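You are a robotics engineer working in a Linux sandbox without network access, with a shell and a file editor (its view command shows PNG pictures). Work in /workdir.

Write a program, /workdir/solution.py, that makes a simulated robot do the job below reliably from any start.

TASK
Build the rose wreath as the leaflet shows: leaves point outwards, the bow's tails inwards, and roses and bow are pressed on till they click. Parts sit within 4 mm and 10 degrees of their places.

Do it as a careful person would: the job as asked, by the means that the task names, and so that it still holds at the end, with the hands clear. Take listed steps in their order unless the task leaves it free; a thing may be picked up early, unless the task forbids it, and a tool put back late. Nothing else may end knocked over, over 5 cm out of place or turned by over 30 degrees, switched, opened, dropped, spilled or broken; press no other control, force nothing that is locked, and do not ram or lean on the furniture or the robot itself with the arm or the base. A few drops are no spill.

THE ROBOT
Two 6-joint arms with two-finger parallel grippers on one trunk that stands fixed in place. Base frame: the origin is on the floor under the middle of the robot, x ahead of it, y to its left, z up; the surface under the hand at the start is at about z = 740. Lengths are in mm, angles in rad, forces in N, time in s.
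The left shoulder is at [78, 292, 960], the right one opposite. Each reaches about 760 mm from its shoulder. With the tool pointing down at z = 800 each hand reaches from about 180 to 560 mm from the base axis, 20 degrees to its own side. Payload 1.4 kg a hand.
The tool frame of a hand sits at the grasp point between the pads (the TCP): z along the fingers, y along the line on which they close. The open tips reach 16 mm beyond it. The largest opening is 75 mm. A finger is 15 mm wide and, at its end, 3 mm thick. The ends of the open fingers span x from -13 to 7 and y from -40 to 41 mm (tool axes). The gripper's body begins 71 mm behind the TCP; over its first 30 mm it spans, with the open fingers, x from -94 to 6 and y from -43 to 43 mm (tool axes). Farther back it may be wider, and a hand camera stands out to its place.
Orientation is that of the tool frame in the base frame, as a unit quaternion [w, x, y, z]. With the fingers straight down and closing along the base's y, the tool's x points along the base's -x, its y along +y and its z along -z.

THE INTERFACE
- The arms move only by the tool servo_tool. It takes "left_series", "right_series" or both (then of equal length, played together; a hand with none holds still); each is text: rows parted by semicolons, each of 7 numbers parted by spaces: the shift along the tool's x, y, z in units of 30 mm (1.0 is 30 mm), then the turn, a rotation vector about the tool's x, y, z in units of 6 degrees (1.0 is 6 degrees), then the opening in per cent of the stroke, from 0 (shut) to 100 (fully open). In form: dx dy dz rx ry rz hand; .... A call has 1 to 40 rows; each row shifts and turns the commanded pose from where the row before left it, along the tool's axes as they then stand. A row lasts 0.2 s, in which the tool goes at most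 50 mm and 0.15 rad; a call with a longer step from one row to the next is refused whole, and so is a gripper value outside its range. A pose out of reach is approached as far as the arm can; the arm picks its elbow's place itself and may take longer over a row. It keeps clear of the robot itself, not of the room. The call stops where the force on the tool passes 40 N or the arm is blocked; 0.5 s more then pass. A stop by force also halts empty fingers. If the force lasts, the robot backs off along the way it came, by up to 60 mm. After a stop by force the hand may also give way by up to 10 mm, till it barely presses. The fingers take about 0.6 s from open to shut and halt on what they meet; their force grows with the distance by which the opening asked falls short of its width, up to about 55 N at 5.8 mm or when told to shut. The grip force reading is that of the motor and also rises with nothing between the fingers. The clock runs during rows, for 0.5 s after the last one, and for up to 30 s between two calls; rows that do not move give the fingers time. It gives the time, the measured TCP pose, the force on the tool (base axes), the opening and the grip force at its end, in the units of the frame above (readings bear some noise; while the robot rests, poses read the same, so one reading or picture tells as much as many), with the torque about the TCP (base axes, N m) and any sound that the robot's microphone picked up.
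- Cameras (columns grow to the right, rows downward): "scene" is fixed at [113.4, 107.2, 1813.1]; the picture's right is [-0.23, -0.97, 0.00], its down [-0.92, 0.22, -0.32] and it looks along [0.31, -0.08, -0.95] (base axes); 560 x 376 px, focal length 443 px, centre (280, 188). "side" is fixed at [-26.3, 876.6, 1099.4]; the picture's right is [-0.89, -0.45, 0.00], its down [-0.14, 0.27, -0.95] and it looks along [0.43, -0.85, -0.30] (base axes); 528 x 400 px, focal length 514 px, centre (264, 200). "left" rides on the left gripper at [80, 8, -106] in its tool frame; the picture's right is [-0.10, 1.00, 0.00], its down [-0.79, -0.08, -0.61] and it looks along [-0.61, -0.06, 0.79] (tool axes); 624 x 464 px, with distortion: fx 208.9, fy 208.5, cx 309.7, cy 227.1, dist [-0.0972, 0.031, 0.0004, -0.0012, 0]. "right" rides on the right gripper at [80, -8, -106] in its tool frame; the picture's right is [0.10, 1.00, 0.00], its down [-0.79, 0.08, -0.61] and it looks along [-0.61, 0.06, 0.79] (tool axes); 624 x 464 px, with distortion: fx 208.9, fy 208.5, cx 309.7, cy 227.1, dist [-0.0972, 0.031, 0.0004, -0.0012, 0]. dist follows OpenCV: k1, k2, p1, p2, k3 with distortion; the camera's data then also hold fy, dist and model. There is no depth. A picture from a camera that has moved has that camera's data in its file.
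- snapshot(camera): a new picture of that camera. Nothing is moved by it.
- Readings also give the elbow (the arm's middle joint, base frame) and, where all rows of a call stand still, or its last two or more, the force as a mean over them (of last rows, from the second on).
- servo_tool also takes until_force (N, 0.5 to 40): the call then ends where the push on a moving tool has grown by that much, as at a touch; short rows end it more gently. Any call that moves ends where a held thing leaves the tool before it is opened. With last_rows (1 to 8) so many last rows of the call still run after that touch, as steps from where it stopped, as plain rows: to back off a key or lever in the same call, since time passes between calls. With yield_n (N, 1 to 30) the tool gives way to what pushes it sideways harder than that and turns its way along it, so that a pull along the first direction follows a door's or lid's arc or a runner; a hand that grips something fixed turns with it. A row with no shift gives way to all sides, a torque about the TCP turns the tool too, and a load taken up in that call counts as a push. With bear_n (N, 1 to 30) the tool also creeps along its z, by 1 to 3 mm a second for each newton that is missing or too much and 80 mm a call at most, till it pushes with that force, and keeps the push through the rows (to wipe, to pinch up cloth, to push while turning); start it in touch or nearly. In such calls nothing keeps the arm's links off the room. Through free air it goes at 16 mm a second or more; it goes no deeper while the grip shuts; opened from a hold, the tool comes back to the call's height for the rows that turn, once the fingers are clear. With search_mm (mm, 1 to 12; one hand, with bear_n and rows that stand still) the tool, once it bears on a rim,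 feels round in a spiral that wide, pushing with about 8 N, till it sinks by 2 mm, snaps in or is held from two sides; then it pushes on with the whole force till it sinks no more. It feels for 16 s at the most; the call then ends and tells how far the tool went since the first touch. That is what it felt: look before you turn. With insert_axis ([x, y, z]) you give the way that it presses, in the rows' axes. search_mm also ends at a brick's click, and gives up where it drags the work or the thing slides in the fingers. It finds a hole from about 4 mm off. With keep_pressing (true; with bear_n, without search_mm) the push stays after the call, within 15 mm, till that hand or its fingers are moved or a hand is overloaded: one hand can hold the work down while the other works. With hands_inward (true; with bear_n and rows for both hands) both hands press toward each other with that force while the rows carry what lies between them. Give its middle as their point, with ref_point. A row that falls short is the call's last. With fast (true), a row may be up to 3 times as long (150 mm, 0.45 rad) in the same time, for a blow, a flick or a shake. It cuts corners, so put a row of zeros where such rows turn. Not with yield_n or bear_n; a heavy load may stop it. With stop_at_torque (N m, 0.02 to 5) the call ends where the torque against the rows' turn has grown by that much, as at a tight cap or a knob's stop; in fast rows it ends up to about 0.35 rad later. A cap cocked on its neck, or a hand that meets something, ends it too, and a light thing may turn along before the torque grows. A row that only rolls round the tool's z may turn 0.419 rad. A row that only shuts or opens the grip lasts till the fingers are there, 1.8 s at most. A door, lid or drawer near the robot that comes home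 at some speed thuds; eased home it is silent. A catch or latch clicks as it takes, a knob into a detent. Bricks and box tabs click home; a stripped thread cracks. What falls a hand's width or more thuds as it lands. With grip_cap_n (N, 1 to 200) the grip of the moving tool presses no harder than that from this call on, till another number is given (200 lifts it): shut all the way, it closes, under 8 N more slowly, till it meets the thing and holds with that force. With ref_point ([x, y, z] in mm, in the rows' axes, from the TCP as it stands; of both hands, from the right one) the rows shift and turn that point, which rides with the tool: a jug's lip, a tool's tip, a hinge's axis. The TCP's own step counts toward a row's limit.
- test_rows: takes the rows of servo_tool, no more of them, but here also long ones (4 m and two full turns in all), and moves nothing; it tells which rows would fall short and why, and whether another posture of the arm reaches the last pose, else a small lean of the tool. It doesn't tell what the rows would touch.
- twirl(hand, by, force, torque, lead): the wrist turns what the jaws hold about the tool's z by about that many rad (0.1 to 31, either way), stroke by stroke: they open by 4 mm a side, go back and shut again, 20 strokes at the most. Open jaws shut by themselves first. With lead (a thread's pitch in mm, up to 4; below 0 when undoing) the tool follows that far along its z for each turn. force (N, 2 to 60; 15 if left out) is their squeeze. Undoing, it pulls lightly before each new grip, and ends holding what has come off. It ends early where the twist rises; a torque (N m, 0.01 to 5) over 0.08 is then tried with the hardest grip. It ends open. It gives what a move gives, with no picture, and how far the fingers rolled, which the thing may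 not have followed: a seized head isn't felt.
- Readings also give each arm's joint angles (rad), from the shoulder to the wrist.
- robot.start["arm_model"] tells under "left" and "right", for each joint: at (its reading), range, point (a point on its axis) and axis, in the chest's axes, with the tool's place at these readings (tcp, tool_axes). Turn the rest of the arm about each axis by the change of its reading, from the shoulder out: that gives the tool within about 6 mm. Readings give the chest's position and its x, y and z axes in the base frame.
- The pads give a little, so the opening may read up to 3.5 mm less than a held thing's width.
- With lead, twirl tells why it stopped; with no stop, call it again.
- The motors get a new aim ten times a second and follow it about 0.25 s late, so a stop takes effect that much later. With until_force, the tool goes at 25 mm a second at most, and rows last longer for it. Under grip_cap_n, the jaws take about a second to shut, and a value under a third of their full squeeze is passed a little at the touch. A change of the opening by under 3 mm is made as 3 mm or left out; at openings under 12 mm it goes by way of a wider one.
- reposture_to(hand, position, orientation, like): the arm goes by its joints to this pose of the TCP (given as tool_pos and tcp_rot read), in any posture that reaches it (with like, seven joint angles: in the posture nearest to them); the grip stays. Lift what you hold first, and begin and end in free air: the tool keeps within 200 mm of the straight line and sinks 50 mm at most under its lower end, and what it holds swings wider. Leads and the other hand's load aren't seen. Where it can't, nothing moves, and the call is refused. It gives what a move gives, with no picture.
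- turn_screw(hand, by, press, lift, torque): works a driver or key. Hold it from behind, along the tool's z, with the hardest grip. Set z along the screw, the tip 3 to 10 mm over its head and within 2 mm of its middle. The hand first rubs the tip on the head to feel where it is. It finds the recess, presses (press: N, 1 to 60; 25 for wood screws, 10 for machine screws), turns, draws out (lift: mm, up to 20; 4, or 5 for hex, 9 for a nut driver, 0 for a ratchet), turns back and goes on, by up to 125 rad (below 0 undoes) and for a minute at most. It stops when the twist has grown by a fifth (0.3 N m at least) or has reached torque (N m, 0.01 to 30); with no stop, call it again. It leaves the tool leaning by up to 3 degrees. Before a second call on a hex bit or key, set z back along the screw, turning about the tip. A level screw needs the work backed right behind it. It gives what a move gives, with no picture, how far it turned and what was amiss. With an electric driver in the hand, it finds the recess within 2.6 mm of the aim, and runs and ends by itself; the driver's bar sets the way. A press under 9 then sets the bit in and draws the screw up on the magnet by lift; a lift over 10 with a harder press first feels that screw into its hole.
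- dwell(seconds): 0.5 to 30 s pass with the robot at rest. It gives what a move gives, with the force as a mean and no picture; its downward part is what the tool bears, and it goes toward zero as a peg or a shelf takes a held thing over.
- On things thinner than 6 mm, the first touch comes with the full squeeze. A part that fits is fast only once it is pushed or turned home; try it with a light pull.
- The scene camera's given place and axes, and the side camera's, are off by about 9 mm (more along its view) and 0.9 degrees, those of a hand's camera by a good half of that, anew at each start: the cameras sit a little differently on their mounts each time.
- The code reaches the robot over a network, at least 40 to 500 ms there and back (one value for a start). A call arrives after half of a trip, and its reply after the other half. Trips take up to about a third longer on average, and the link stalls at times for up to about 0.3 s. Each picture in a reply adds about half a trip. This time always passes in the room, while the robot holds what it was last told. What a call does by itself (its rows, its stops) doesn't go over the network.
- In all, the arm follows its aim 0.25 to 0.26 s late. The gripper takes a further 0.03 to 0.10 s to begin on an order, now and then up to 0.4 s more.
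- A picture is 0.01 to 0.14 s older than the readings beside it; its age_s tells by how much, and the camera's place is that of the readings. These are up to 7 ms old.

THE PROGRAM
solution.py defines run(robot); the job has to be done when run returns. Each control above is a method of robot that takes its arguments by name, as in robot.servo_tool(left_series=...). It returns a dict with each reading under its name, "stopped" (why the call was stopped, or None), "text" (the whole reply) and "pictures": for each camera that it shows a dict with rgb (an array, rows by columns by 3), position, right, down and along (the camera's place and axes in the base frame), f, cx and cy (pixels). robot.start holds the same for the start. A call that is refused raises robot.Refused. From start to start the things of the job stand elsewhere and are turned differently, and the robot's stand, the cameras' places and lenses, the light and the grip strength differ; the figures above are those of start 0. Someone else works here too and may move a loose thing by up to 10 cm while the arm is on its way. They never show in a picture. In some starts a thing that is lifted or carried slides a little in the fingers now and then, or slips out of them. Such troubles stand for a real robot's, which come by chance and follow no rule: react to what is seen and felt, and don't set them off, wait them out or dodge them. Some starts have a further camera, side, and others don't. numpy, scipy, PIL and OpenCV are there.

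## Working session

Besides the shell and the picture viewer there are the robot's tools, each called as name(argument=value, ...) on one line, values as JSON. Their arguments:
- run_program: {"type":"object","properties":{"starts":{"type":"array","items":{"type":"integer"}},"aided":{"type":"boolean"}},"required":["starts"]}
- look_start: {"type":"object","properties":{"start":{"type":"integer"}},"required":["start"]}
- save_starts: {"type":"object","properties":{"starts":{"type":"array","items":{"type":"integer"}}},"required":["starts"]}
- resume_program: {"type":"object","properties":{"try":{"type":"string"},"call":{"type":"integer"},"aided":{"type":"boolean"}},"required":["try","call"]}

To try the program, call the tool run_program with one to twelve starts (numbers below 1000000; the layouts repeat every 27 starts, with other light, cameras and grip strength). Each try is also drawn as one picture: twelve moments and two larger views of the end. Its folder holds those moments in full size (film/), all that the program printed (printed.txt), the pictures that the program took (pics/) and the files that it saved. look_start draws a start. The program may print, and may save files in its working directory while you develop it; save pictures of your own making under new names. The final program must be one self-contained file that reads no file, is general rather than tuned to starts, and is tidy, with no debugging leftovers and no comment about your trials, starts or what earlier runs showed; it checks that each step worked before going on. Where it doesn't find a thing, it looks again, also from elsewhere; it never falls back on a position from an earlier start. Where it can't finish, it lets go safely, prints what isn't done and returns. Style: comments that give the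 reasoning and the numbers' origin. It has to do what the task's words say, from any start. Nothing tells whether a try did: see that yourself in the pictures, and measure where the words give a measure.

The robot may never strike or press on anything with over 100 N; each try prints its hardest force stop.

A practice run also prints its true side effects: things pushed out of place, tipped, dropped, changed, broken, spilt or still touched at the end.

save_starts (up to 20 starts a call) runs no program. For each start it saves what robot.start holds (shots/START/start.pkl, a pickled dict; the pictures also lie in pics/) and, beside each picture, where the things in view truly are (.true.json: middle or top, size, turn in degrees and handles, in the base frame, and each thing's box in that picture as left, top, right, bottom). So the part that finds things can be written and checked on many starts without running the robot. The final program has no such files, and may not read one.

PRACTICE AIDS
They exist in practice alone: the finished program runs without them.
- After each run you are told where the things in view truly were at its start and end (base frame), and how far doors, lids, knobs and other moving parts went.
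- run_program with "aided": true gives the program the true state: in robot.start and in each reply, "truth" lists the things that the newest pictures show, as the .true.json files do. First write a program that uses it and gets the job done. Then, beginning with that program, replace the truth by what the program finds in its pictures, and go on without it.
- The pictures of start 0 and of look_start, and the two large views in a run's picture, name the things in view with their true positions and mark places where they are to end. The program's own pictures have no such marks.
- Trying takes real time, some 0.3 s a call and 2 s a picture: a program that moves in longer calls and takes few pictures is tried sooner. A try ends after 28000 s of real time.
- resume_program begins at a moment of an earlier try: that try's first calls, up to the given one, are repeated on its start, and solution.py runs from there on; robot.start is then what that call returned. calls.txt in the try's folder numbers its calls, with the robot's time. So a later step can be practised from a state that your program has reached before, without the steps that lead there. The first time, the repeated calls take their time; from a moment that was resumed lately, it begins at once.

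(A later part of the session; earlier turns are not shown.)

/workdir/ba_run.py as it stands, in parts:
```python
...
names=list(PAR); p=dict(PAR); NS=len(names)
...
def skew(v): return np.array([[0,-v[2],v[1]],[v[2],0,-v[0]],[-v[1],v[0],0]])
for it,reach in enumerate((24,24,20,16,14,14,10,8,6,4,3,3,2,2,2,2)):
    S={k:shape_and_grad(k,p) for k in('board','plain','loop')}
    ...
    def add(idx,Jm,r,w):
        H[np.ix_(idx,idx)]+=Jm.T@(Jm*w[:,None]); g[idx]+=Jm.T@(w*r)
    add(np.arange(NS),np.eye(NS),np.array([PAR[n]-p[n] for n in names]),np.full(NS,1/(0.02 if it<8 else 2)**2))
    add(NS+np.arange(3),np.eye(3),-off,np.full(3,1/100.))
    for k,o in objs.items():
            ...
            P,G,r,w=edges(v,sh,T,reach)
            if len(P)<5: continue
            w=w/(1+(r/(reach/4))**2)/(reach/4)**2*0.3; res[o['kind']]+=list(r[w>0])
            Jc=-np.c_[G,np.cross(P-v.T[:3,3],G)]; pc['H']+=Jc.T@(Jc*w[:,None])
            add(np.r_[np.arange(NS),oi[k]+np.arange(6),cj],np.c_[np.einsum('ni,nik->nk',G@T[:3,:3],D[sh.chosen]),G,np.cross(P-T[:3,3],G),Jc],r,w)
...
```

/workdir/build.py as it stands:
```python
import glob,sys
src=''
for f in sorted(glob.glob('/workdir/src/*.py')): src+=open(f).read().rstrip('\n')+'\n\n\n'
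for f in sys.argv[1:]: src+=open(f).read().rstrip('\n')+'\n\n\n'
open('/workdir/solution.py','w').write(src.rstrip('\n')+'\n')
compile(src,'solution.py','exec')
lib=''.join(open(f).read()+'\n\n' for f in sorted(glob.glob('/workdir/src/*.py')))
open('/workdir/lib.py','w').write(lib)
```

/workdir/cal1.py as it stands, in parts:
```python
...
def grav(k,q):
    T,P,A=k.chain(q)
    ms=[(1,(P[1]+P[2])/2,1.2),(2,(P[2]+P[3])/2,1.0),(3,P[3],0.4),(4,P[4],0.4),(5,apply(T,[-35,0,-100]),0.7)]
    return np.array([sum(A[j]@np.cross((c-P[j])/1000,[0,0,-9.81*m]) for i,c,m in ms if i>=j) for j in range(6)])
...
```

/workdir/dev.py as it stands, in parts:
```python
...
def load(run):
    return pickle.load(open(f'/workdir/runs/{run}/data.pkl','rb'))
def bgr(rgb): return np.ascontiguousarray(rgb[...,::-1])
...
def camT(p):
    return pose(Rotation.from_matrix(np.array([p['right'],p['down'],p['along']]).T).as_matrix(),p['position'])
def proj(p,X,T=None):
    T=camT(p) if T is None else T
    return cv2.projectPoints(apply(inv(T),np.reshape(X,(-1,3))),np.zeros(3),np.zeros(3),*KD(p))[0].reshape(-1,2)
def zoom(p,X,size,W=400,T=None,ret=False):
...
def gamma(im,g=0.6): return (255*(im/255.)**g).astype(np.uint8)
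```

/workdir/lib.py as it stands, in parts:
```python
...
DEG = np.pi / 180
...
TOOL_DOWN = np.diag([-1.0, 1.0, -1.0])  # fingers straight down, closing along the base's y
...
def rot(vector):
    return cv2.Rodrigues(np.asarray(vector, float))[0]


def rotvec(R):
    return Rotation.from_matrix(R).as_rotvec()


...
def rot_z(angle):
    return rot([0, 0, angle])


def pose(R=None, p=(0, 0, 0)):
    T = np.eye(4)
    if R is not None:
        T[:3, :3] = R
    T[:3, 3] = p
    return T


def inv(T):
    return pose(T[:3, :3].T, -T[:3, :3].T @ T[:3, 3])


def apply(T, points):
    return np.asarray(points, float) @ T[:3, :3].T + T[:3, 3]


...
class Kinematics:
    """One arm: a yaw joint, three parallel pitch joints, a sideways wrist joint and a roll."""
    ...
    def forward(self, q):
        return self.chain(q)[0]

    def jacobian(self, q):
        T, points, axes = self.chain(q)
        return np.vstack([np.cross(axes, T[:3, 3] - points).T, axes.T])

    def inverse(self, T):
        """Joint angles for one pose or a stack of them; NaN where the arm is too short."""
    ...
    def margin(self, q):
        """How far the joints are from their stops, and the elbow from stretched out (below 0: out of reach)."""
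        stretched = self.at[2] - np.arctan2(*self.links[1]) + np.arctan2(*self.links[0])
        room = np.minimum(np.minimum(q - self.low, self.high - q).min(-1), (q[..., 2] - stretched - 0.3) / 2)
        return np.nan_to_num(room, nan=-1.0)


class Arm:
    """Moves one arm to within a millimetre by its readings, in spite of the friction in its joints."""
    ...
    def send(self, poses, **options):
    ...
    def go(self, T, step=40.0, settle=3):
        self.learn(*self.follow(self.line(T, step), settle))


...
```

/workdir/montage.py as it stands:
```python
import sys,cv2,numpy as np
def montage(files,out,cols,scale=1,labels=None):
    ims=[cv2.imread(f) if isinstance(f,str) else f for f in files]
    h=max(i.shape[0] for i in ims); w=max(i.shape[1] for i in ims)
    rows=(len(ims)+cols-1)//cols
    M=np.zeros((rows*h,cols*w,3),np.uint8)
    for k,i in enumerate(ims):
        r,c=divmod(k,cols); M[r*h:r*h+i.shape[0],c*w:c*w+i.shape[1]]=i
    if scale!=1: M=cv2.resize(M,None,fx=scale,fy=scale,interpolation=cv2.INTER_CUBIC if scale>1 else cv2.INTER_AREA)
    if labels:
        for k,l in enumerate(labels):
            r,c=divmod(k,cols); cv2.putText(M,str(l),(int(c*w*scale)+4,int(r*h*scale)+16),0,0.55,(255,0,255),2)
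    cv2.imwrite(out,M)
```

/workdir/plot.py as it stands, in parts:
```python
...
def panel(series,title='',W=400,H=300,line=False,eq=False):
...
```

```bash
cd /workdir && export OMP_NUM_THREADS=1 OPENBLAS_NUM_THREADS=1 && cat > tmp/v1.py <<'E'
import sys; sys.path.insert(0,'/workdir')
from ba import *
p,cams,objs=pickle.load(open('tmp/ba.pkl','rb'))
ims=[]
for run in ('007_start0','007_start21'):
    m,ch,L=load(run)
    for b in (0,1):
        T=objs[run,b]['T']; best=[]
        for i,l in enumerate(L):
            if not i: continue
            C=cams[run,i][0]
            for sx in(-1,1):
                for sy in(-1,1):
                    X=apply(T,[130*sx,115*sy,7]); u=proj(l['pic'],X,C)[0]; loc=apply(inv(C),X)
                    e=apply(inv(T),C[:3,3])
                    if loc[2]>50 and 40<u[0]<580 and 20<u[1]<180 and (e[0]*sx>160 or e[1]*sy>150): best.append((np.linalg.norm(loc),i,sx,sy))
        for d,i,sx,sy in sorted(best)[:2]:
            X=apply(T,[130*sx,115*sy,7]); im,f=zoom(L[i]['pic'],X,80,400,cams[run,i][0],True)
            for z in(0,14):
                for q in ([[130*sx-t*sx,115*sy,z] for t in range(0,40,5)]+[[130*sx,115*sy-t*sy,z] for t in range(0,40,5)]):
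                    cv2.circle(im,tuple(f(apply(T,q))[0].astype(int)),1,(255,0,255),-1)
            ims.append(im)
montage(ims,'tmp/a.png',4)
E
python3 tmp/v1.py
```

```text
(no output)
```

View /workdir/tmp/a.png

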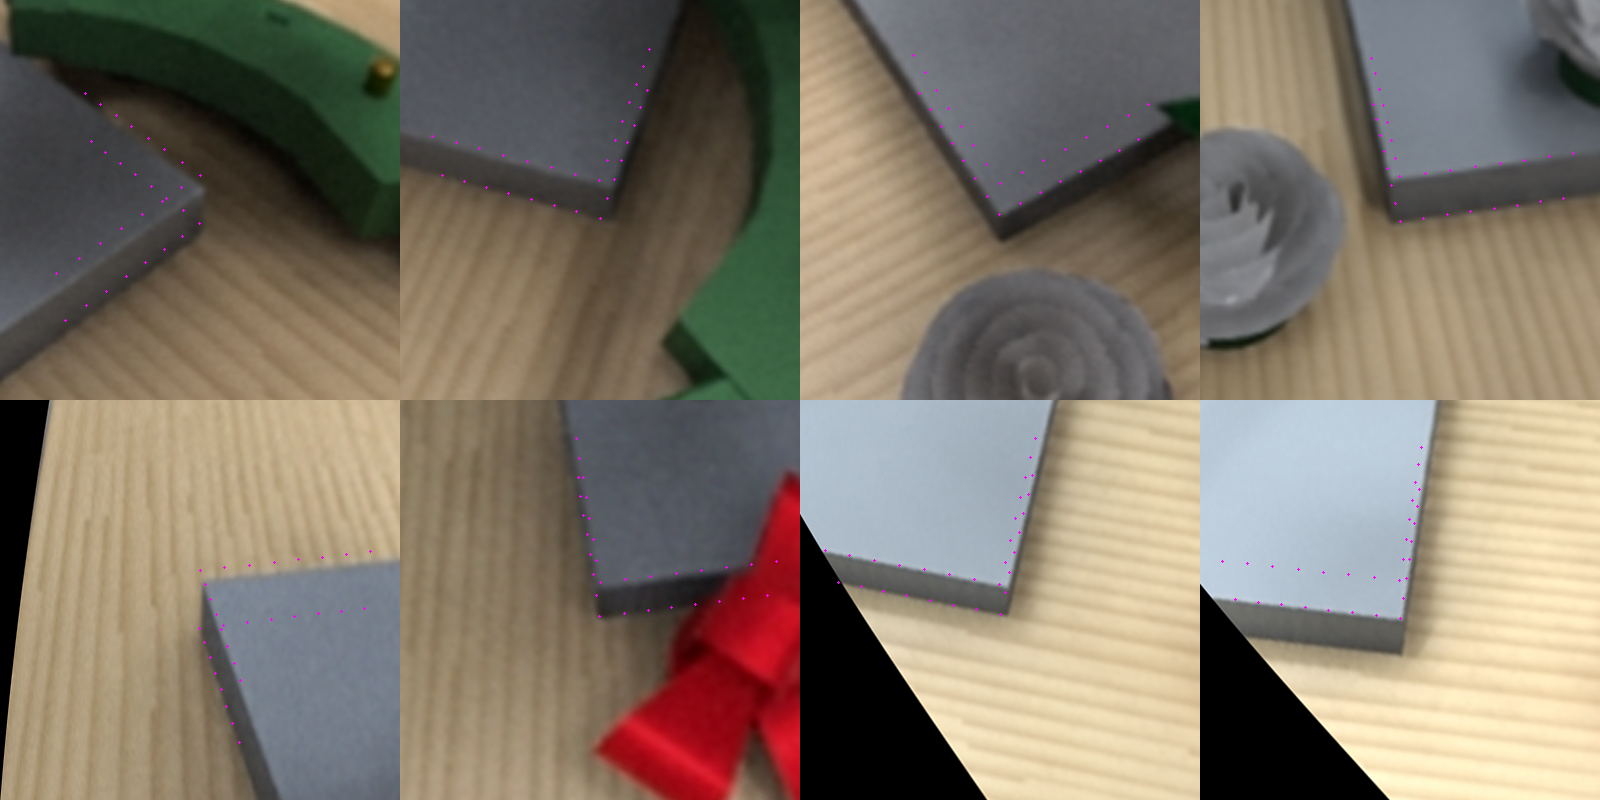

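```bash
cd /workdir && export OMP_NUM_THREADS=1 OPENBLAS_NUM_THREADS=1 && python3 - <<'E'
s=open('ba_run.py').read()
s=s.replace("            if len(P)<5: continue\n","            if len(P)<5: continue\n            if o['kind']=='board': w=w*np.where(P[:,2]>740+p['bt']-.5,1,0.1 if it<2 else 0)\n")
s=s.replace("(24,24,20,16,14,14,10,8,6,4,3,3,2,2,2,2)","(24,24,24,24,20,16,14,14,10,8,6,4,3,3,2,2,2,2)")
open('ba_run.py','w').write(s)
E
python3 ba_run.py | tail -3
cat > cal3.py <<'E'
from ba import *
p,cams,objs=pickle.load(open('tmp/ba.pkl','rb'))
from scipy.optimize import least_squares
def model(k,l,x):
    q=l['q']+x[:6]+np.r_[0,x[12:16],0]*l['g']+x[16:22]*l['sg']+x[22:28]*(l['q']-k.SQUARE)
    return pose(rot(x[28:31]),x[31:34])@k.forward(q)@l['mount']@pose(rot(x[6:9]),x[9:12])
SIG=np.r_[[.05]*6,[.008]*3,[4.]*3,[.02]*4,[.004]*6,[.02]*6,[.01]*3,[5.]*3]
groups=dict(off=range(12),flex=range(12,16),lash=range(16,22),gain=range(22,28),base=range(28,34))
for run in('007_start0','007_start4','007_start21'):
    m,ch,L=load(run)
    for side in('left','right'):
        k=Kinematics(m[side],np.array(ch)); S=[]
        for i,l in enumerate(L):
            if l['cam']!=side: continue
            l['g']=grav(k,l['q']); l['mount']=inv(l['read'])@camT(l['pic']); l['sg']=np.clip((k.inverse(l['cmd'])-l['q'])/(Arm.BAND*0.5),-1,1)
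            l['T'],H=cams[run,i]; w,V=np.linalg.eigh(np.linalg.inv(np.linalg.inv(H+np.diag([1e-3]*3+[10]*3))+np.diag([.2**2]*3+[.001**2]*3))); l['W']=(V*np.sqrt(np.maximum(w,0))).T; S.append(l)
        print(run,side)
        for use in(['off'],['off','flex'],['off','flex','lash'],['off','flex','lash','gain'],['off','flex','lash','base']):
            idx=np.concatenate([list(groups[g]) for g in use])
            def full(y): x=np.zeros(34); x[idx]=y; return x
            def f(y):
                x=full(y); r=[]
                for l in S:
                    T=model(k,l,x); r.append(l['W']@np.r_[T[:3,3]-l['T'][:3,3],rotvec(T[:3,:3]@l['T'][:3,:3].T)])
                return np.r_[np.concatenate(r),y/SIG[idx]]
            r=least_squares(f,np.zeros(len(idx)),x_scale=SIG[idx],loss='soft_l1',max_nfev=10); x=full(r.x)
            print('  %-22s %6.0f'%('+'.join(use),r.cost),'dq',(x[:6]/DEG).round(1),'m',x[9:12].round(1),*[(g,(x[list(groups[g])]*1000).round(0)) for g in use[1:] if len(use)==3 or g==use[-1]])
E
python3 cal3.py 2>&1 | sed 's/array//g'
```

```text
2 {'board': (17717, 0.102), 'plain': (31823, 0.192), 'loop': (6594, 0.214)}
Ri=63.37(0.14) Ro=98.01(0.17) H=13.57(0.06) gap=0.06(0.09) rc=80.90(0.14) a0=4.99(0.10) a1=8.57(0.05) Ld=12.40(0.10) cd=1.15(0.13) cb=0.92(0.10) b0=5.61(0.08) b1=9.50(0.15) Ls=11.94(0.12) cs=0.42(0.12) pr=2.84(0.03) ph=8.15(0.10) pR=80.74(0.16) pa=23.12(0.04) sR=87.61(0.18) sw=3.57(0.08) sd=1.75(0.05) la=28.24(0.14) lpR=80.68(0.23) lsR=88.00(0.21) i1=34.60(2.00) i2=21.88(0.18) i3=8.60(0.28) i4=-8.24(0.26) i5=-21.18(0.13) k1=34.60(2.00) k2=21.26(0.61) k3=8.96(0.63) k4=-7.97(0.66) k5=-20.53(0.57) cy=69.00(2.00) bw=263.08(0.35) bh=232.88(0.30) bt=7.09(0.12) [4.2  1.09 0.9 ]
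[('0', 0, array([426.3, 401.1]), np.float64(-0.29)), ('0', 1, array([ 423.2, -160.5]), np.float64(-0.33)), ('4', 0, array([525.8, 292.7]), np.float64(7.95)), ('4', 1, array([ 524.9, -314.5]), np.float64(-0.46)), ('21', 0, array([462.1, 480.2]), np.float64(8.82)), ('21', 1, array([ 470.7, -131.6]), np.float64(-1.6))]
007_start0 left
  off                       908 dq [ 0.2  1.1 -0.6  1.4  0.4 -0.1] m [-0.8  2.2 -6.5]
  off+flex                  957 dq [ 0.4  0.6 -0.2  1.6  0.7  0.1] m [ 0.1 -0.4 -3. ] ('flex', ([-0., -1.,  7.,  2.]))
  off+flex+lash             919 dq [ 0.4  0.5 -0.2  1.7  0.7  0.1] m [ 0.1 -0.3 -2.7] ('flex', ([-0., -0.,  7.,  1.])) ('lash', ([-1., -1.,  1., -0., -1., -0.]))
  off+flex+lash+gain        784 dq [ 0.4  0.1 -0.3  1.6  0.6  0.1] m [ 0.1 -0.1 -1.7] ('gain', ([-12.,  -0.,   2.,  -6.,  -3.,   1.]))
  off+flex+lash+base        429 dq [-0.3  0.2  0.4  1.3  0.6  0. ] m [ 0.7  2.2 -5.3] ('base', ([    1.,    -5.,   -10.,  8570.,   562., -2620.]))
007_start0 right
  off                       430 dq [-1.1  0.7  0.1  1.9 -1.6 -1.7] m [ 2.5 -4.9 -1.2]
  off+flex                  318 dq [-1.1  1.6 -0.7  1.5 -1.8 -1.8] m [ 3.1 -5.1 -2.1] ('flex', ([-1.,  2., 14.,  1.]))
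  off+flex+lash             251 dq [-1.1  1.7 -0.6  1.3 -1.6 -1.7] m [ 2.4 -4.8 -2.9] ('flex', ([-1.,  2., 12., -5.])) ('lash', ([-3., -3., -1., -1., -1., -1.]))
  off+flex+lash+gain        241 dq [-0.9  1.7 -0.7  1.5 -1.6 -1.8] m [ 2.5 -4.  -3.1] ('gain', ([-8., -6., -0., -3., -2.,  2.]))
  off+flex+lash+base        212 dq [-0.9  0.3  0.6  1.5 -1.6 -1.5] m [ 2.3 -3.7 -3.9] ('base', ([   -1.,     3.,     2.,  2846., -1289.,  -828.]))
007_start4 left
  off                       611 dq [-0.   0.6  0.8 -0.   0.5  2.2] m [ 3.8 -2.3 -2.1]
  off+flex                  488 dq [ 0.3  2.6 -0.9 -0.2  1.1  2.7] m [ 7.5 -2.5 -1.2] ('flex', ([ -4.,   7.,  -2., -17.]))
  off+flex+lash             420 dq [ 0.1  1.8 -0.   0.2  0.6  2.5] m [ 6.  -3.  -1.3] ('flex', ([-2.,  2.,  1., -0.])) ('lash', ([-4., -2.,  1.,  1., -1., -1.]))
  off+flex+lash+gain        488 dq [0.1 0.8 0.3 0.3 0.5 2.4] m [ 4.9 -2.6 -2. ] ('gain', ([-3., -1.,  3.,  3., -4.,  1.]))
  off+flex+lash+base        315 dq [-0.1  1.7 -0.8  0.5  1.   2.4] m [ 7.2 -3.  -1. ] ('base', ([    1.,    -5.,    -2.,  1394.,  -920., -2899.]))
007_start4 right
  off                       262 dq [-0.5  0.   1.3 -0.3  0.8  4.9] m [  0.8   0.5 -11.5]
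  off+flex                  485 dq [-0.8 -1.1  0.3  0.4  0.7  4.7] m [ 0.5 -1.9 -3.7] ('flex', ([-0.,  5.,  2.,  2.]))
  off+flex+lash             308 dq [-0.6 -1.2  0.4  0.2  0.7  4.8] m [ 0.3 -2.6 -6. ] ('flex', ([0., 4., 6., 4.])) ('lash', ([-2., -0.,  0.,  0., -2., -0.]))
  off+flex+lash+gain        662 dq [-1.1 -0.8  0.3  0.6  0.4  4.4] m [ 0.6 -1.  -1.9] ('gain', ([-2.,  1., -3., -2., -3., -1.]))
  off+flex+lash+base        282 dq [-0.4 -0.6  0.3  0.2  0.8  4.9] m [ 0.2 -2.6 -6. ] ('base', ([  1.,  -2.,  -0.,  61., -62., 412.]))
007_start21 left
  off                      1765 dq [-0.1 -3.   4.6 -4.1 -0.5  0.3] m [ 4.  -4.5  3.1]
  off+flex                 1788 dq [-0.5 -6.1  1.9 -3.8 -1.4 -0.4] m [ 1.3 -3.6 -0.1] ('flex', ([  5.,   9., -25.,  -2.]))
  off+flex+lash            1721 dq [-0.6 -5.7  1.6 -4.7 -1.5 -0.4] m [ 0.7 -2.2 -0.2] ('flex', ([  5.,  12., -15.,   3.])) ('lash', ([ 5., -1., -0.,  3., -1., -2.]))
  off+flex+lash+gain       1072 dq [-0.1 -3.2  1.7 -4.7 -1.3  0.1] m [ 0.9 -0.9 -3.7] ('gain', ([ 45.,   8.,  -0.,   7., -15.,  -4.]))
  off+flex+lash+base       1196 dq [ 0.1  0.2  0.1 -2.7 -1.9  0. ] m [ 0.3 -0.5  0.2] ('base', ([   -5.,   -12.,     5., -3819.,   398., -1687.]))
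007_start21 right
  off                       392 dq [-1.3  0.3  1.6  2.1  4.1 -0.6] m [1.5 2.2 8.7]
  off+flex                 1029 dq [-1.7  0.6  0.5  0.6  3.7 -1.2] m [-0.3  0.2  0.3] ('flex', ([-0.,  6.,  1., -0.]))
  off+flex+lash            1020 dq [-1.7  0.6  0.5  0.6  3.7 -1.2] m [-0.3  0.2  0.3] ('flex', ([-0.,  6.,  1., -0.])) ('lash', ([ 0., -0.,  0.,  0.,  0.,  0.]))
  off+flex+lash+gain        815 dq [-1.3  0.8  0.5  0.8  3.7 -1. ] m [-0.1  0.5  0.7] ('gain', ([-0., -1.,  3., -2.,  1., -2.]))
  off+flex+lash+base        617 dq [-1.   1.1  0.6  1.3  4.2 -0.5] m [0.  1.3 1.5] ('base', ([  -1.,    2.,   -0.,  633., -612., -116.]))
```

```bash
cd /workdir && export OMP_NUM_THREADS=1 OPENBLAS_NUM_THREADS=1 && python3 - <<'E'
s=open('ba_run.py').read()
s=s.replace("    add(NS+np.arange(3)","    add(np.array([names.index('bt')]),np.eye(1),np.array([14-p['bt']]),np.array([1e8]))\n    add(NS+np.arange(3)",1)
open('ba_run.py','w').write(s)
s=open('cal3.py').read()
s=s.replace("r=least_squares(f,np.zeros(len(idx)),x_scale=SIG[idx],loss='soft_l1',max_nfev=10); x=full(r.x)",
"""y=np.zeros(len(idx))
            for it in range(25):
                r=f(y)
                if it<3: J=np.array([(f(y+1e-3*e*SIG[idx])-r)/1e-3 for e in np.eye(len(y))]).T
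                w=1/(1+(r/(2 if it>5 else 10))**2); w[-len(y):]=1; y=y-np.linalg.solve(J.T@(J*w[:,None]),J.T@(w*r))*SIG[idx]
            x=full(y); cost=(2*np.log(1+(r/2)**2)).sum()""").replace("r.cost","cost")
s=s.replace("return pose(rot(x[28:31]),x[31:34])","return pose(rot(x[28:31]),x[31:34]*1000+[0,0,960])@pose(None,[0,0,-960])").replace("[5.]*3]","[.005]*3]")
open('cal3.py','w').write(s)
E
python3 ba_run.py | tail -3; python3 cal3.py 2>&1 | sed 's/array//g'
```

```text
2 {'board': (17243, 0.1), 'plain': (32285, 0.184), 'loop': (6147, 0.179)}
Ri=62.97(0.14) Ro=97.35(0.17) H=13.53(0.06) gap=0.09(0.09) rc=80.37(0.14) a0=4.96(0.10) a1=8.51(0.05) Ld=12.28(0.10) cd=1.09(0.11) cb=1.01(0.12) b0=5.59(0.08) b1=9.47(0.16) Ls=11.88(0.12) cs=0.37(0.12) pr=2.82(0.03) ph=8.09(0.10) pR=80.22(0.16) pa=23.11(0.04) sR=87.03(0.18) sw=3.55(0.07) sd=1.75(0.05) la=28.21(0.13) lpR=80.16(0.23) lsR=87.41(0.20) i1=34.60(2.00) i2=21.81(0.16) i3=8.66(0.27) i4=-8.31(0.26) i5=-21.16(0.13) k1=34.60(2.00) k2=21.44(0.60) k3=9.13(0.62) k4=-7.96(0.72) k5=-20.29(0.53) cy=69.00(2.00) bw=260.49(0.33) bh=230.73(0.29) bt=14.00(0.00) [4.55 1.43 0.23]
[('0', 0, array([425.2, 401. ]), np.float64(-0.3)), ('0', 1, array([ 422. , -160.4]), np.float64(-0.32)), ('4', 0, array([524.6, 292.1]), np.float64(7.91)), ('4', 1, array([ 523.4, -312.2]), np.float64(-0.37)), ('21', 0, array([461. , 479.6]), np.float64(8.85)), ('21', 1, array([ 470.2, -131. ]), np.float64(-1.78))]
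007_start0 left
  off                       583 dq [ 0.2  0.8 -0.6  1.8  0.4 -0.3] m [-1.   4.2 -7.3]
  off+flex                  541 dq [ 0.2  2.  -0.6  1.9  0.5 -0. ] m [-0.4  4.6 -8.2] ('flex', ([-1., -2., 11.,  2.]))
  off+flex+lash             477 dq [ 0.3  1.5 -1.1  2.6  0.4  0.1] m [ 0.6  2.7 -6.2] ('flex', ([ -1.,  -1.,  11., -23.])) ('lash', ([-5., -2.,  0., -0., -5., -1.]))
  off+flex+lash+gain        361 dq [ 0.2  0.4 -1.7  2.6  0.5  0.1] m [ 0.5  3.7 -5.5] ('gain', ([-19.,  -6.,  10.,   6., -16.,   3.]))
  off+flex+lash+base        113 dq [0.1 0.8 0.7 2.2 0.5 0.1] m [ 0.3  4.7 -6.7] ('base', ([ -3., -27.,  -5.,   4.,   2.,  -5.]))
007_start0 right
  off                       325 dq [-1.   0.2  0.3  2.1 -1.7 -1.7] m [ 2.3 -2.2 -2.4]
  off+flex                  267 dq [-1.   0.1 -0.2  1.9 -1.7 -1.7] m [ 2.  -3.4 -1.4] ('flex', ([-0.,  2., 17., -7.]))
  off+flex+lash             207 dq [-0.9  0.3 -0.8  2.  -1.6 -1.7] m [ 1.9 -3.5 -2.5] ('flex', ([ -0.,   3.,  13., -19.])) ('lash', ([-3., -2., -1., -1., -1., -1.]))
  off+flex+lash+gain        179 dq [-0.8 -0.5  0.   2.6 -1.6 -1.8] m [ 2.3 -3.6 -2.4] ('gain', ([ -8., -15.,   4.,  11.,  -4.,   2.]))
  off+flex+lash+base         80 dq [-0.7  0.1  0.8  2.4 -1.8 -1.3] m [ 2.2 -2.7 -2.5] ('base', ([  3., -16.,   3.,   3.,  -2.,  -3.]))
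007_start4 left
  off                       362 dq [0.2 0.  0.4 0.9 0.7 2.4] m [ 5.9 -2.  -0.9]
  off+flex                  338 dq [ 0.3  0.9 -0.1  0.8  0.9  2.5] m [ 6.  -1.7 -1.5] ('flex', ([ -1.,   1.,   3., -18.]))
  off+flex+lash             163 dq [ 0.2  0.1 -0.   1.   0.8  2.5] m [ 6.2 -2.6 -1.1] ('flex', ([0., 1., 5., 2.])) ('lash', ([-3., -2., -0., -0., -1., -1.]))
  off+flex+lash+gain        145 dq [ 0.2 -1.4  0.   1.4  0.8  2.5] m [ 6.2 -3.  -0.9] ('gain', ([-1., -9., 10., 11.,  2., -1.]))
  off+flex+lash+base        101 dq [-0.   0.9 -0.1  0.8  0.7  2.3] m [ 6.3 -2.9 -0.8] ('base', ([ 1., -9.,  0., -1., -2.,  0.]))
007_start4 right
  off                       237 dq [-0.4 -0.3  0.9  0.5  0.8  4.9] m [  0.9   1.9 -12.2]
  off+flex                  225 dq [-0.3 -1.   1.5  0.5  0.8  4.9] m [  0.4   1.  -10.9] ('flex', ([ 1., -2.,  6., 28.]))
  off+flex+lash             137 dq [-0.3 -1.4  1.4  0.5  0.8  5. ] m [  0.3   0.8 -10.4] ('flex', ([ 1., -2.,  9., 18.])) ('lash', ([-3., -2., -0.,  0., -2., -1.]))
  off+flex+lash+gain        128 dq [-0.3 -0.8  1.5  0.3  0.8  5. ] m [  0.3   1.4 -10.7] ('gain', ([-6.,  4., -3.,  1., -1.,  0.]))
  off+flex+lash+base         81 dq [0.  0.3 0.5 0.8 0.7 5.2] m [  0.5   1.9 -10.4] ('base', ([  2., -20.,  -3.,  -2.,  -2.,  -2.]))
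007_start21 left
  off                       899 dq [-0.6 -3.1  4.4 -4.1 -1.  -0. ] m [ 2.1 -1.  -0.1]
  off+flex                  829 dq [-0.5 -6.3  5.1 -4.1 -1.  -0.1] m [ 2.5 -1.2  0.8] ('flex', ([  5.,  -0., -11.,  17.]))
  off+flex+lash             814 dq [-0.5 -6.4  1.3 -3.6 -1.  -0.2] m [ 1.7 -1.8  1.7] ('flex', ([  5.,  12., -24.,  -6.])) ('lash', ([ 2.,  3.,  4., -1., -1., -1.]))
  off+flex+lash+gain        595 dq [-0.  -6.6  0.8 -2.5 -0.9  0.2] m [ 2.4 -2.7  1.4] ('gain', ([ 37.,  35.,  27.,  16., -16.,  -4.]))
  off+flex+lash+base        555 dq [ 1.4  4.1 -2.4 -3.  -1.5  0.7] m [ 1.7 -3.2  1.3] ('base', ([  6.,  -9.,  22., -19.,  -2.,   8.]))
007_start21 right
  off                       300 dq [-1.3  0.1  0.6  3.4  4.2 -0.5] m [1.1 2.3 8.5]
  off+flex                  295 dq [-1.2 -0.2  1.1  3.7  4.3 -0.4] m [1.  1.1 9.5] ('flex', ([ 0., -2.,  4., 15.]))
  off+flex+lash             242 dq [-1.2 -0.4  0.6  3.5  4.1 -0.4] m [0.5 1.8 8.8] ('flex', ([ 1., -0.,  8., 21.])) ('lash', ([-3., -2.,  1.,  1., -0., -1.]))
  off+flex+lash+gain        235 dq [-1.2  0.5  1.2  3.4  4.1 -0.4] m [0.3 2.1 8.4] ('gain', ([ 3., 12., -3.,  6., -3.,  1.]))
  off+flex+lash+base        155 dq [-0.5  0.8 -0.5  4.3  3.6  0.1] m [0.4 3.  7.8] ('base', ([ -2., -12.,  -2.,  -0.,  -6.,  -6.]))
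```

```bash
cd /workdir
cat > exps/e5.py <<'E'
import pickle
class Fine(Arm):
    def take(self,reply):
        Arm.take(self,reply)
        q=np.array(reply[self.side+'_joint angles'])[Kinematics.JOINTS]; T=self.kin.forward(q); J=self.kin.jacobian(q)
        w=np.array([1/.05]*3+[1/.0007]*3)
        A=np.vstack([J*w[:,None],np.eye(6)/.0003]); r=np.r_[self.read[:3,3]-T[:3,3],rotvec(self.read[:3,:3]@T[:3,:3].T)]
        self.res=r; self.q=q+np.linalg.lstsq(A,np.r_[r*w,np.zeros(6)],rcond=None)[0]
def run(robot):
    rng=np.random.default_rng(1); log=[]; pics=[]
    for side in('left','right'):
        a=Fine(robot,side); s=1 if side=='left' else -1
        for k in range(2 if s>0 else 1):
            T=pose(rot_z(rng.uniform(-1,1))@TOOL_DOWN,[rng.uniform(330,450),s*rng.uniform(0,150),830])
            a.go(T)
            for o in(100,60,30,10,0) if k==0 else ():
                a.opening=o; a.send([a.command]*6); p=robot.snapshot(camera=side)['pictures'][side]
                pics.append(dict(cam=side,pic=p,read=a.read,width=a.width,o=o))
            # slow ramps in every joint, out and back, then a pause
            c=a.kin.inverse(a.command); w=np.array([.002,.004,.003,.002,.002,.002])
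            for sg,n in((-1,18),(0,3),(1,26),(0,3),(-1,22),(0,3)) if s>0 else ():
                for i in range(n):
                    c=c+sg*w*(0.35 if (sg and i>=n-8) else 1); a.send([a.kin.forward(c)]*(3 if sg else 15)); log.append((side,k,a.reply['clock'],c,a.q,a.res))
        a.go(pose(rot_z(s*0.9)@TOOL_DOWN,[200,s*520,930]))
    pickle.dump((log,pics),open('data.pkl','wb'))
E
python3 build.py exps/e5.py
```

```text
(no output)
```

run_program(starts=[0], aided=true)

```text
start 0: the program ran to its end; ended at 265 s after 175 calls; force stops 0; side effects: none; picture: runs/008_start0/film.png
truly, at the start (base frame, mm): looped wreath arc middle [584.0, 93.0, 751.0], turned -84.0 degrees; plain wreath arc middle [593.0, 306.0, 757.0], turned -77.0 degrees; plain wreath arc middle [460.0, 399.0, 765.0], turned -90.0 degrees; plain wreath arc middle [370.0, 463.0, 765.0], turned -108.0 degrees; leaf sprig middle [457.0, 239.0, 742.0], turned 67.0 degrees; leaf sprig middle [477.0, -160.0, 759.0], turned 0.0 degrees; leaf sprig middle [280.0, -104.0, 749.0], turned 7.0 degrees; leaf sprig middle [616.0, -58.0, 742.0], turned 74.0 degrees; leaf sprig middle [603.0, -300.0, 742.0], turned -58.0 degrees; wreath rose middle [343.0, 71.0, 756.0], turned -41.0 degrees; wreath rose middle [365.0, -329.0, 756.0], turned 51.0 degrees; wreath rose middle [402.0, -160.0, 770.0], turned -90.0 degrees; wreath rose middle [354.0, -253.0, 770.0], turned -13.0 degrees; wreath rose middle [266.0, -32.0, 756.0], turned 49.0 degrees; wreath rose middle [267.0, -286.0, 756.0], turned 55.0 degrees; satin bow middle [298.0, 231.0, 754.0], turned -148.0 degrees
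truly, at the end (base frame, mm): looped wreath arc middle [584.0, 93.0, 751.0], turned -84.0 degrees; plain wreath arc middle [593.0, 306.0, 757.0], turned -77.0 degrees; plain wreath arc middle [460.0, 399.0, 765.0], turned -90.0 degrees; plain wreath arc middle [370.0, 463.0, 765.0], turned -108.0 degrees; leaf sprig middle [457.0, 239.0, 742.0], turned 67.0 degrees; leaf sprig middle [477.0, -160.0, 759.0], turned 0.0 degrees; leaf sprig middle [280.0, -104.0, 749.0], turned 7.0 degrees; leaf sprig middle [616.0, -58.0, 742.0], turned 74.0 degrees; leaf sprig middle [603.0, -300.0, 742.0], turned -58.0 degrees; wreath rose middle [343.0, 71.0, 756.0], turned -41.0 degrees; wreath rose middle [365.0, -329.0, 756.0], turned 51.0 degrees; wreath rose middle [402.0, -160.0, 770.0], turned -90.0 degrees; wreath rose middle [354.0, -253.0, 770.0], turned -13.0 degrees; wreath rose middle [266.0, -32.0, 756.0], turned 49.0 degrees; wreath rose middle [267.0, -286.0, 756.0], turned 55.0 degrees; satin bow middle [298.0, 231.0, 754.0], turned -148.0 degrees
```

```bash
cd /workdir && cat > tmp/v2.py <<'E'
import sys; sys.path.insert(0,'/workdir')
from dev import *
log,pics=load('008_start0')
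P=[]
for j in range(6):
    S=[]
    for k in(0,1):
        L=[l for l in log if l[1]==k]; c=np.array([l[3] for l in L]); q=np.array([l[4] for l in L])
        S.append(((c[:,j]-c[0,j])*1000,(q[:,j]-c[:,j])*1000))
    P.append(panel(S,'j%d: q-cmd vs cmd'%(j+1),520,330,True))
montage(P,'tmp/a.png',3)
print(np.std([l[5] for l in log],0)*[1,1,1,1e3,1e3,1e3],np.mean([l[5] for l in log],0)*[1,1,1,1e3,1e3,1e3])
print([(p['o'],p['width']) for p in pics])
montage([cv2.resize(gamma(bgr(p['pic']['rgb']))[170:400,150:470],None,fx=1.7,fy=1.7,interpolation=cv2.INTER_CUBIC) for p in pics if p['o'] in(100,30,0)],'tmp/b.png',3)
E
python3 tmp/v2.py
```

```text
[0.29 0.27 0.3  1.12 1.11 1.22] [-0.01 -0.14  0.11 -0.11  0.11  0.07]
[(100, 75.2), (60, 44.8), (30, 23.2), (10, 8.0), (0, 0.0), (100, 75.2), (60, 44.8), (30, 23.2), (10, 8.0), (0, 0.0)]
```

View /workdir/tmp/a.png

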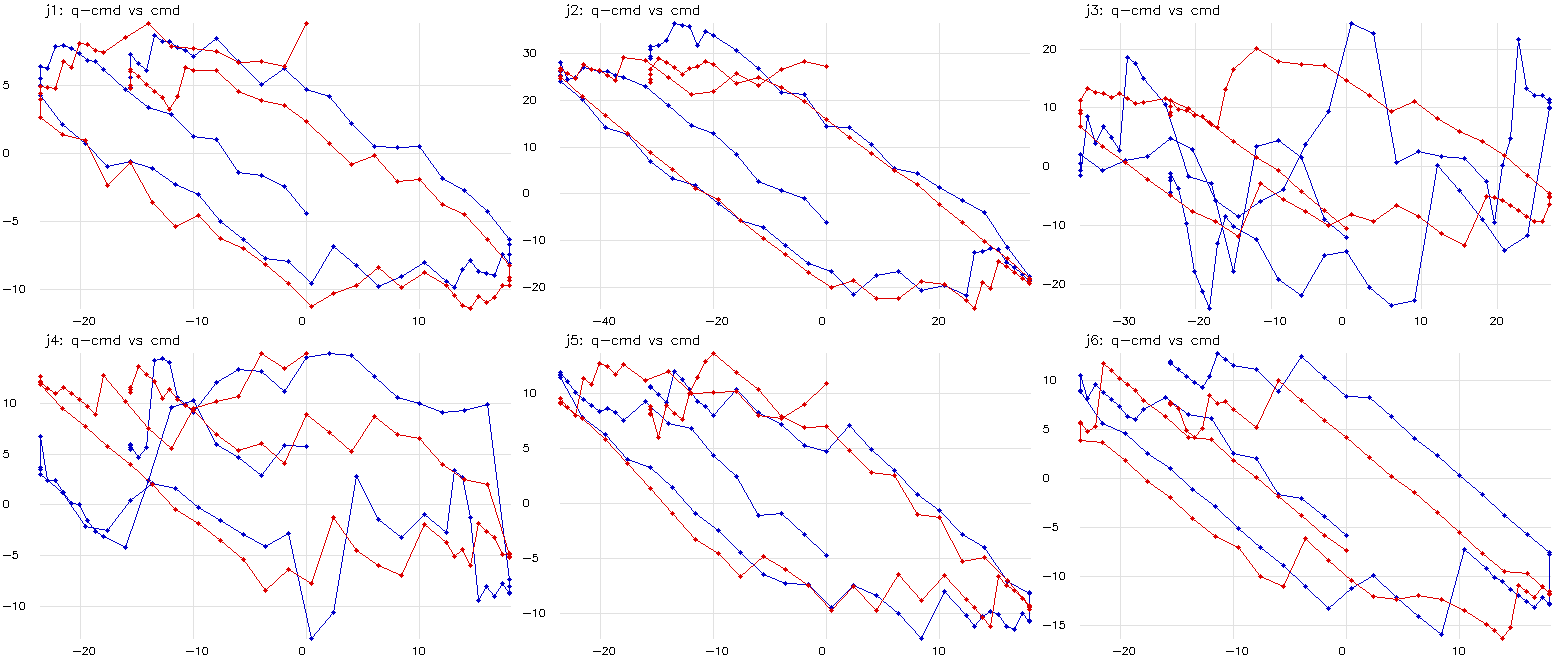

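View /workdir/tmp/b.png

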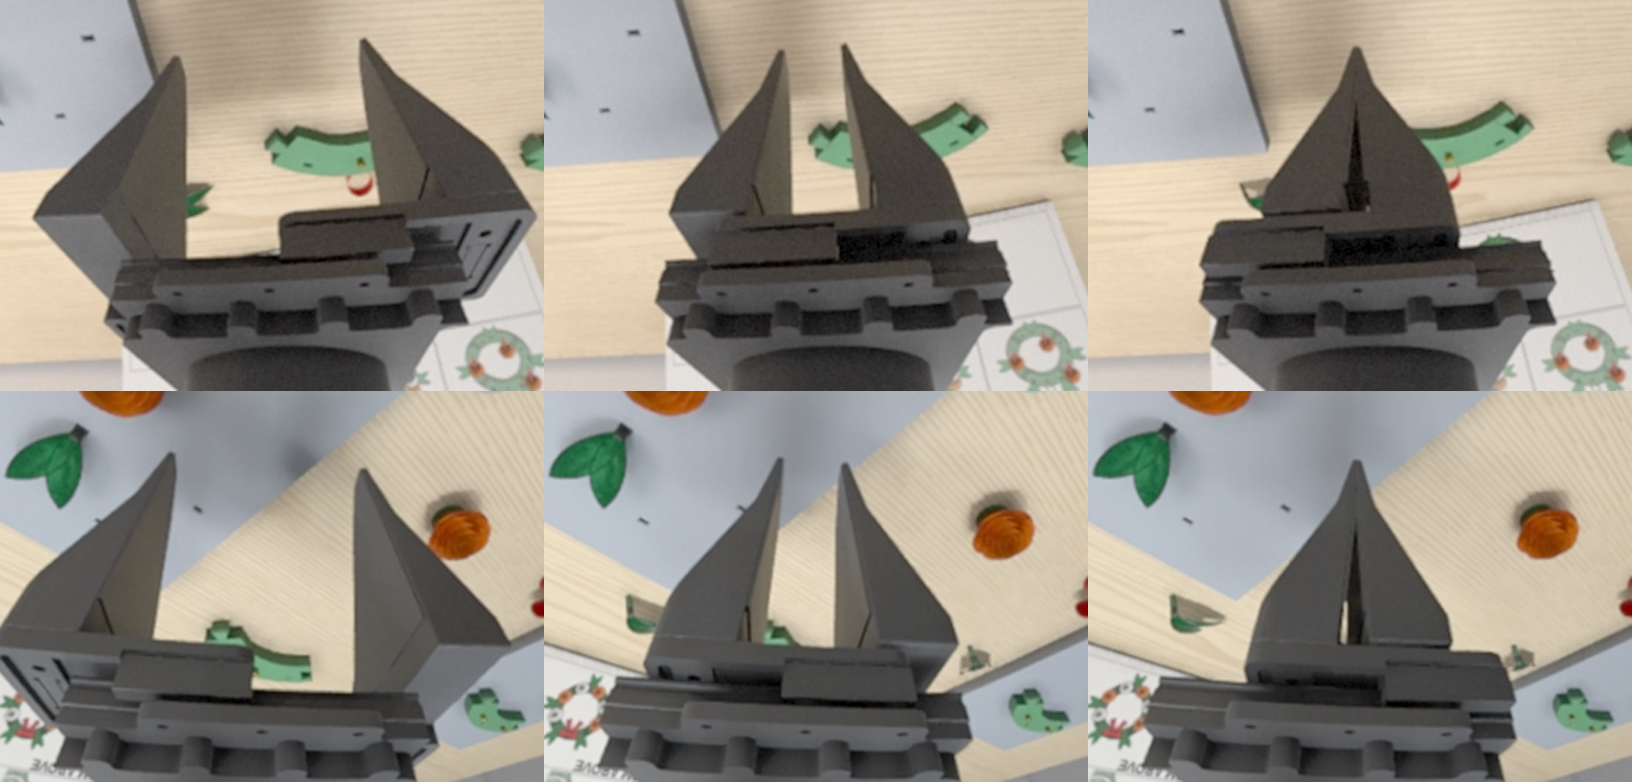

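```bash
cd /workdir && cat > tmp/v2.py <<'E'
import sys; sys.path.insert(0,'/workdir')
from dev import *
log,pics=load('008_start0')
P=[]
m,ch,_=load('007_start0'); kin=Kinematics(m['left'],np.array(ch))
for k in(0,1):
    L=[l for l in log if l[1]==k]; c=np.array([l[3] for l in L]); q=np.array([l[4] for l in L]); n=np.arange(len(L))
    print(c[0],kin.margin(c).min(),kin.forward(c[0])[:3,3])
    for j in(1,2,3):
        P.append(panel([(n,(c[:,j]-c[0,j])*1000),(n,(q[:,j]-c[0,j])*1000)],'j%d'%(j+1),520,300,True))
r=np.array([l[5] for l in log]); n=np.arange(len(r))
P.append(panel([(n,r[:,i]) for i in range(3)],'res pos',520,300,True))
montage(P,'tmp/a.png',3)
E
python3 tmp/v2.py; sed -n '20,24p' runs/008_start0/calls.txt | cut -c1-400
```

```text
[0.58 1.14 0.68 1.33 1.58 0.61] 0.051780942708663874 [443.14  19.27 826.37]
[0.53 0.54 1.71 0.86 1.56 1.45] 0.5650853679507332 [371.92  64.54 839.44]
20 24.5 s servo_tool
21 25.8 s servo_tool
22 27.0 s servo_tool
23 28.2 s servo_tool
24 29.4 s servo_tool
```

View /workdir/tmp/a.png

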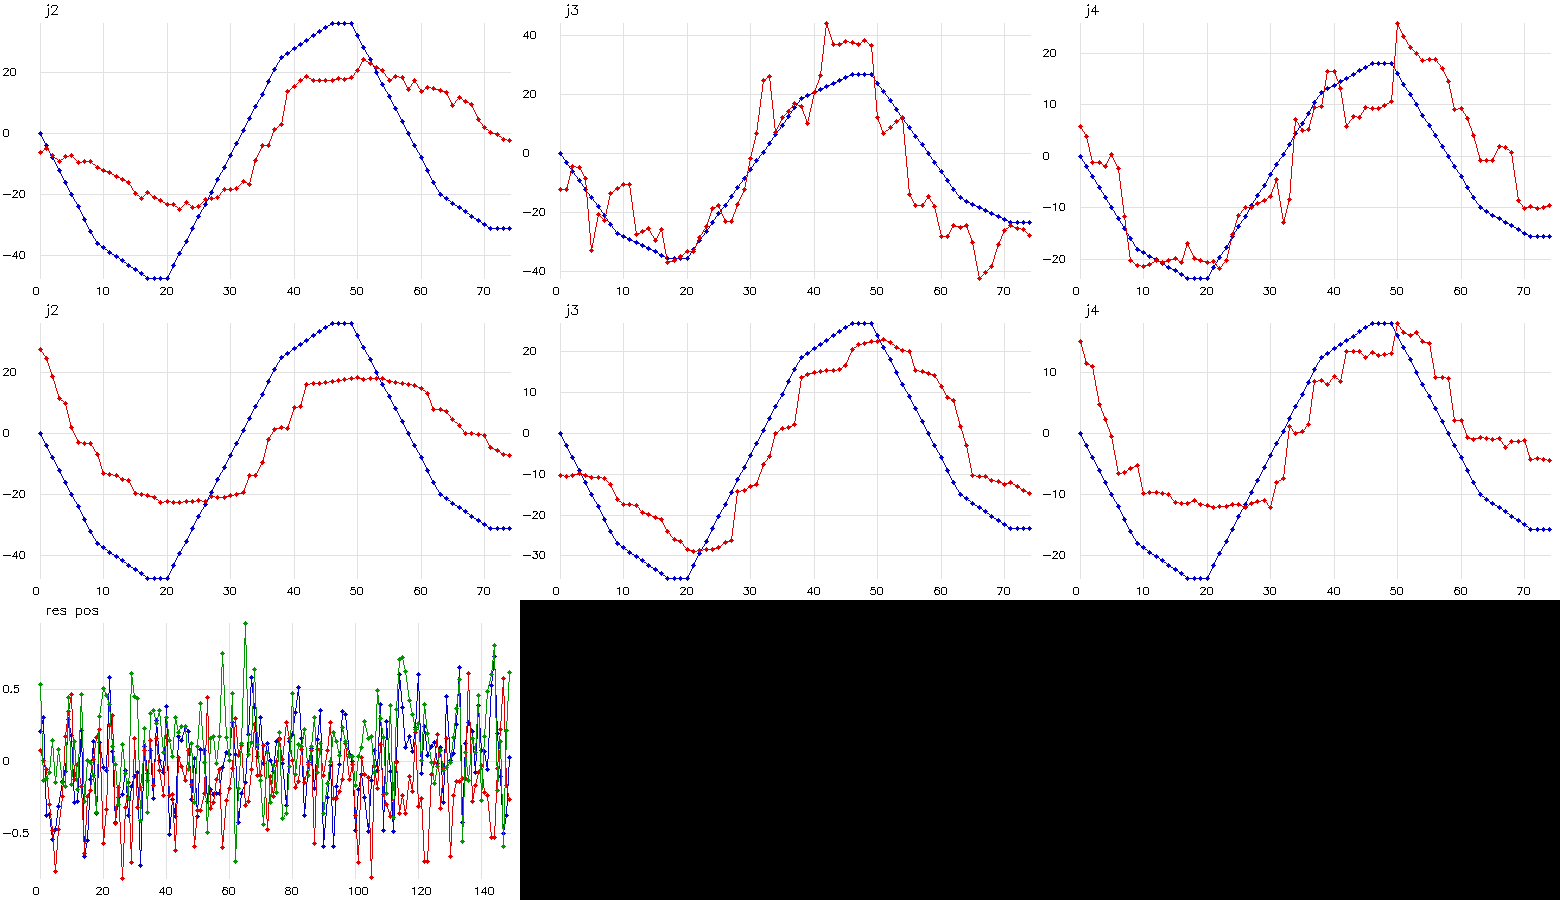

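```bash
cd /workdir && cat > tmp/v2.py <<'E'
import sys; sys.path.insert(0,'/workdir')
from dev import *
log,pics=load('008_start0')
m,ch,_=load('007_start0'); kin=Kinematics(m['left'],np.array(ch))
def play(c,q0,b):
    out=[];q=q0
    for x in c: q=np.clip(q,x-b,x+b); out.append(q)
    return np.array(out)
P=[]
for k in(0,1):
    L=[l for l in log if l[1]==k]; c=np.array([l[3] for l in L]); q=np.array([l[4] for l in L]); n=np.arange(len(L))
    T=np.array([kin.forward(x) for x in c]); A=np.array([kin.forward(x) for x in q])
    for i in range(3): P.append(panel([(n,T[:,i,3]-T[0,i,3]),(n,A[:,i,3]-T[0,i,3])],'xyz'[i],520,260,True))
    for j in(0,4,5): P.append(panel([(n,(c[:,j]-c[0,j])*1000),(n,(q[:,j]-c[0,j])*1000)],'j%d'%(j+1),520,260,True))
montage(P,'tmp/a.png',3)
E
python3 tmp/v2.py
```

```text
(no output)
```

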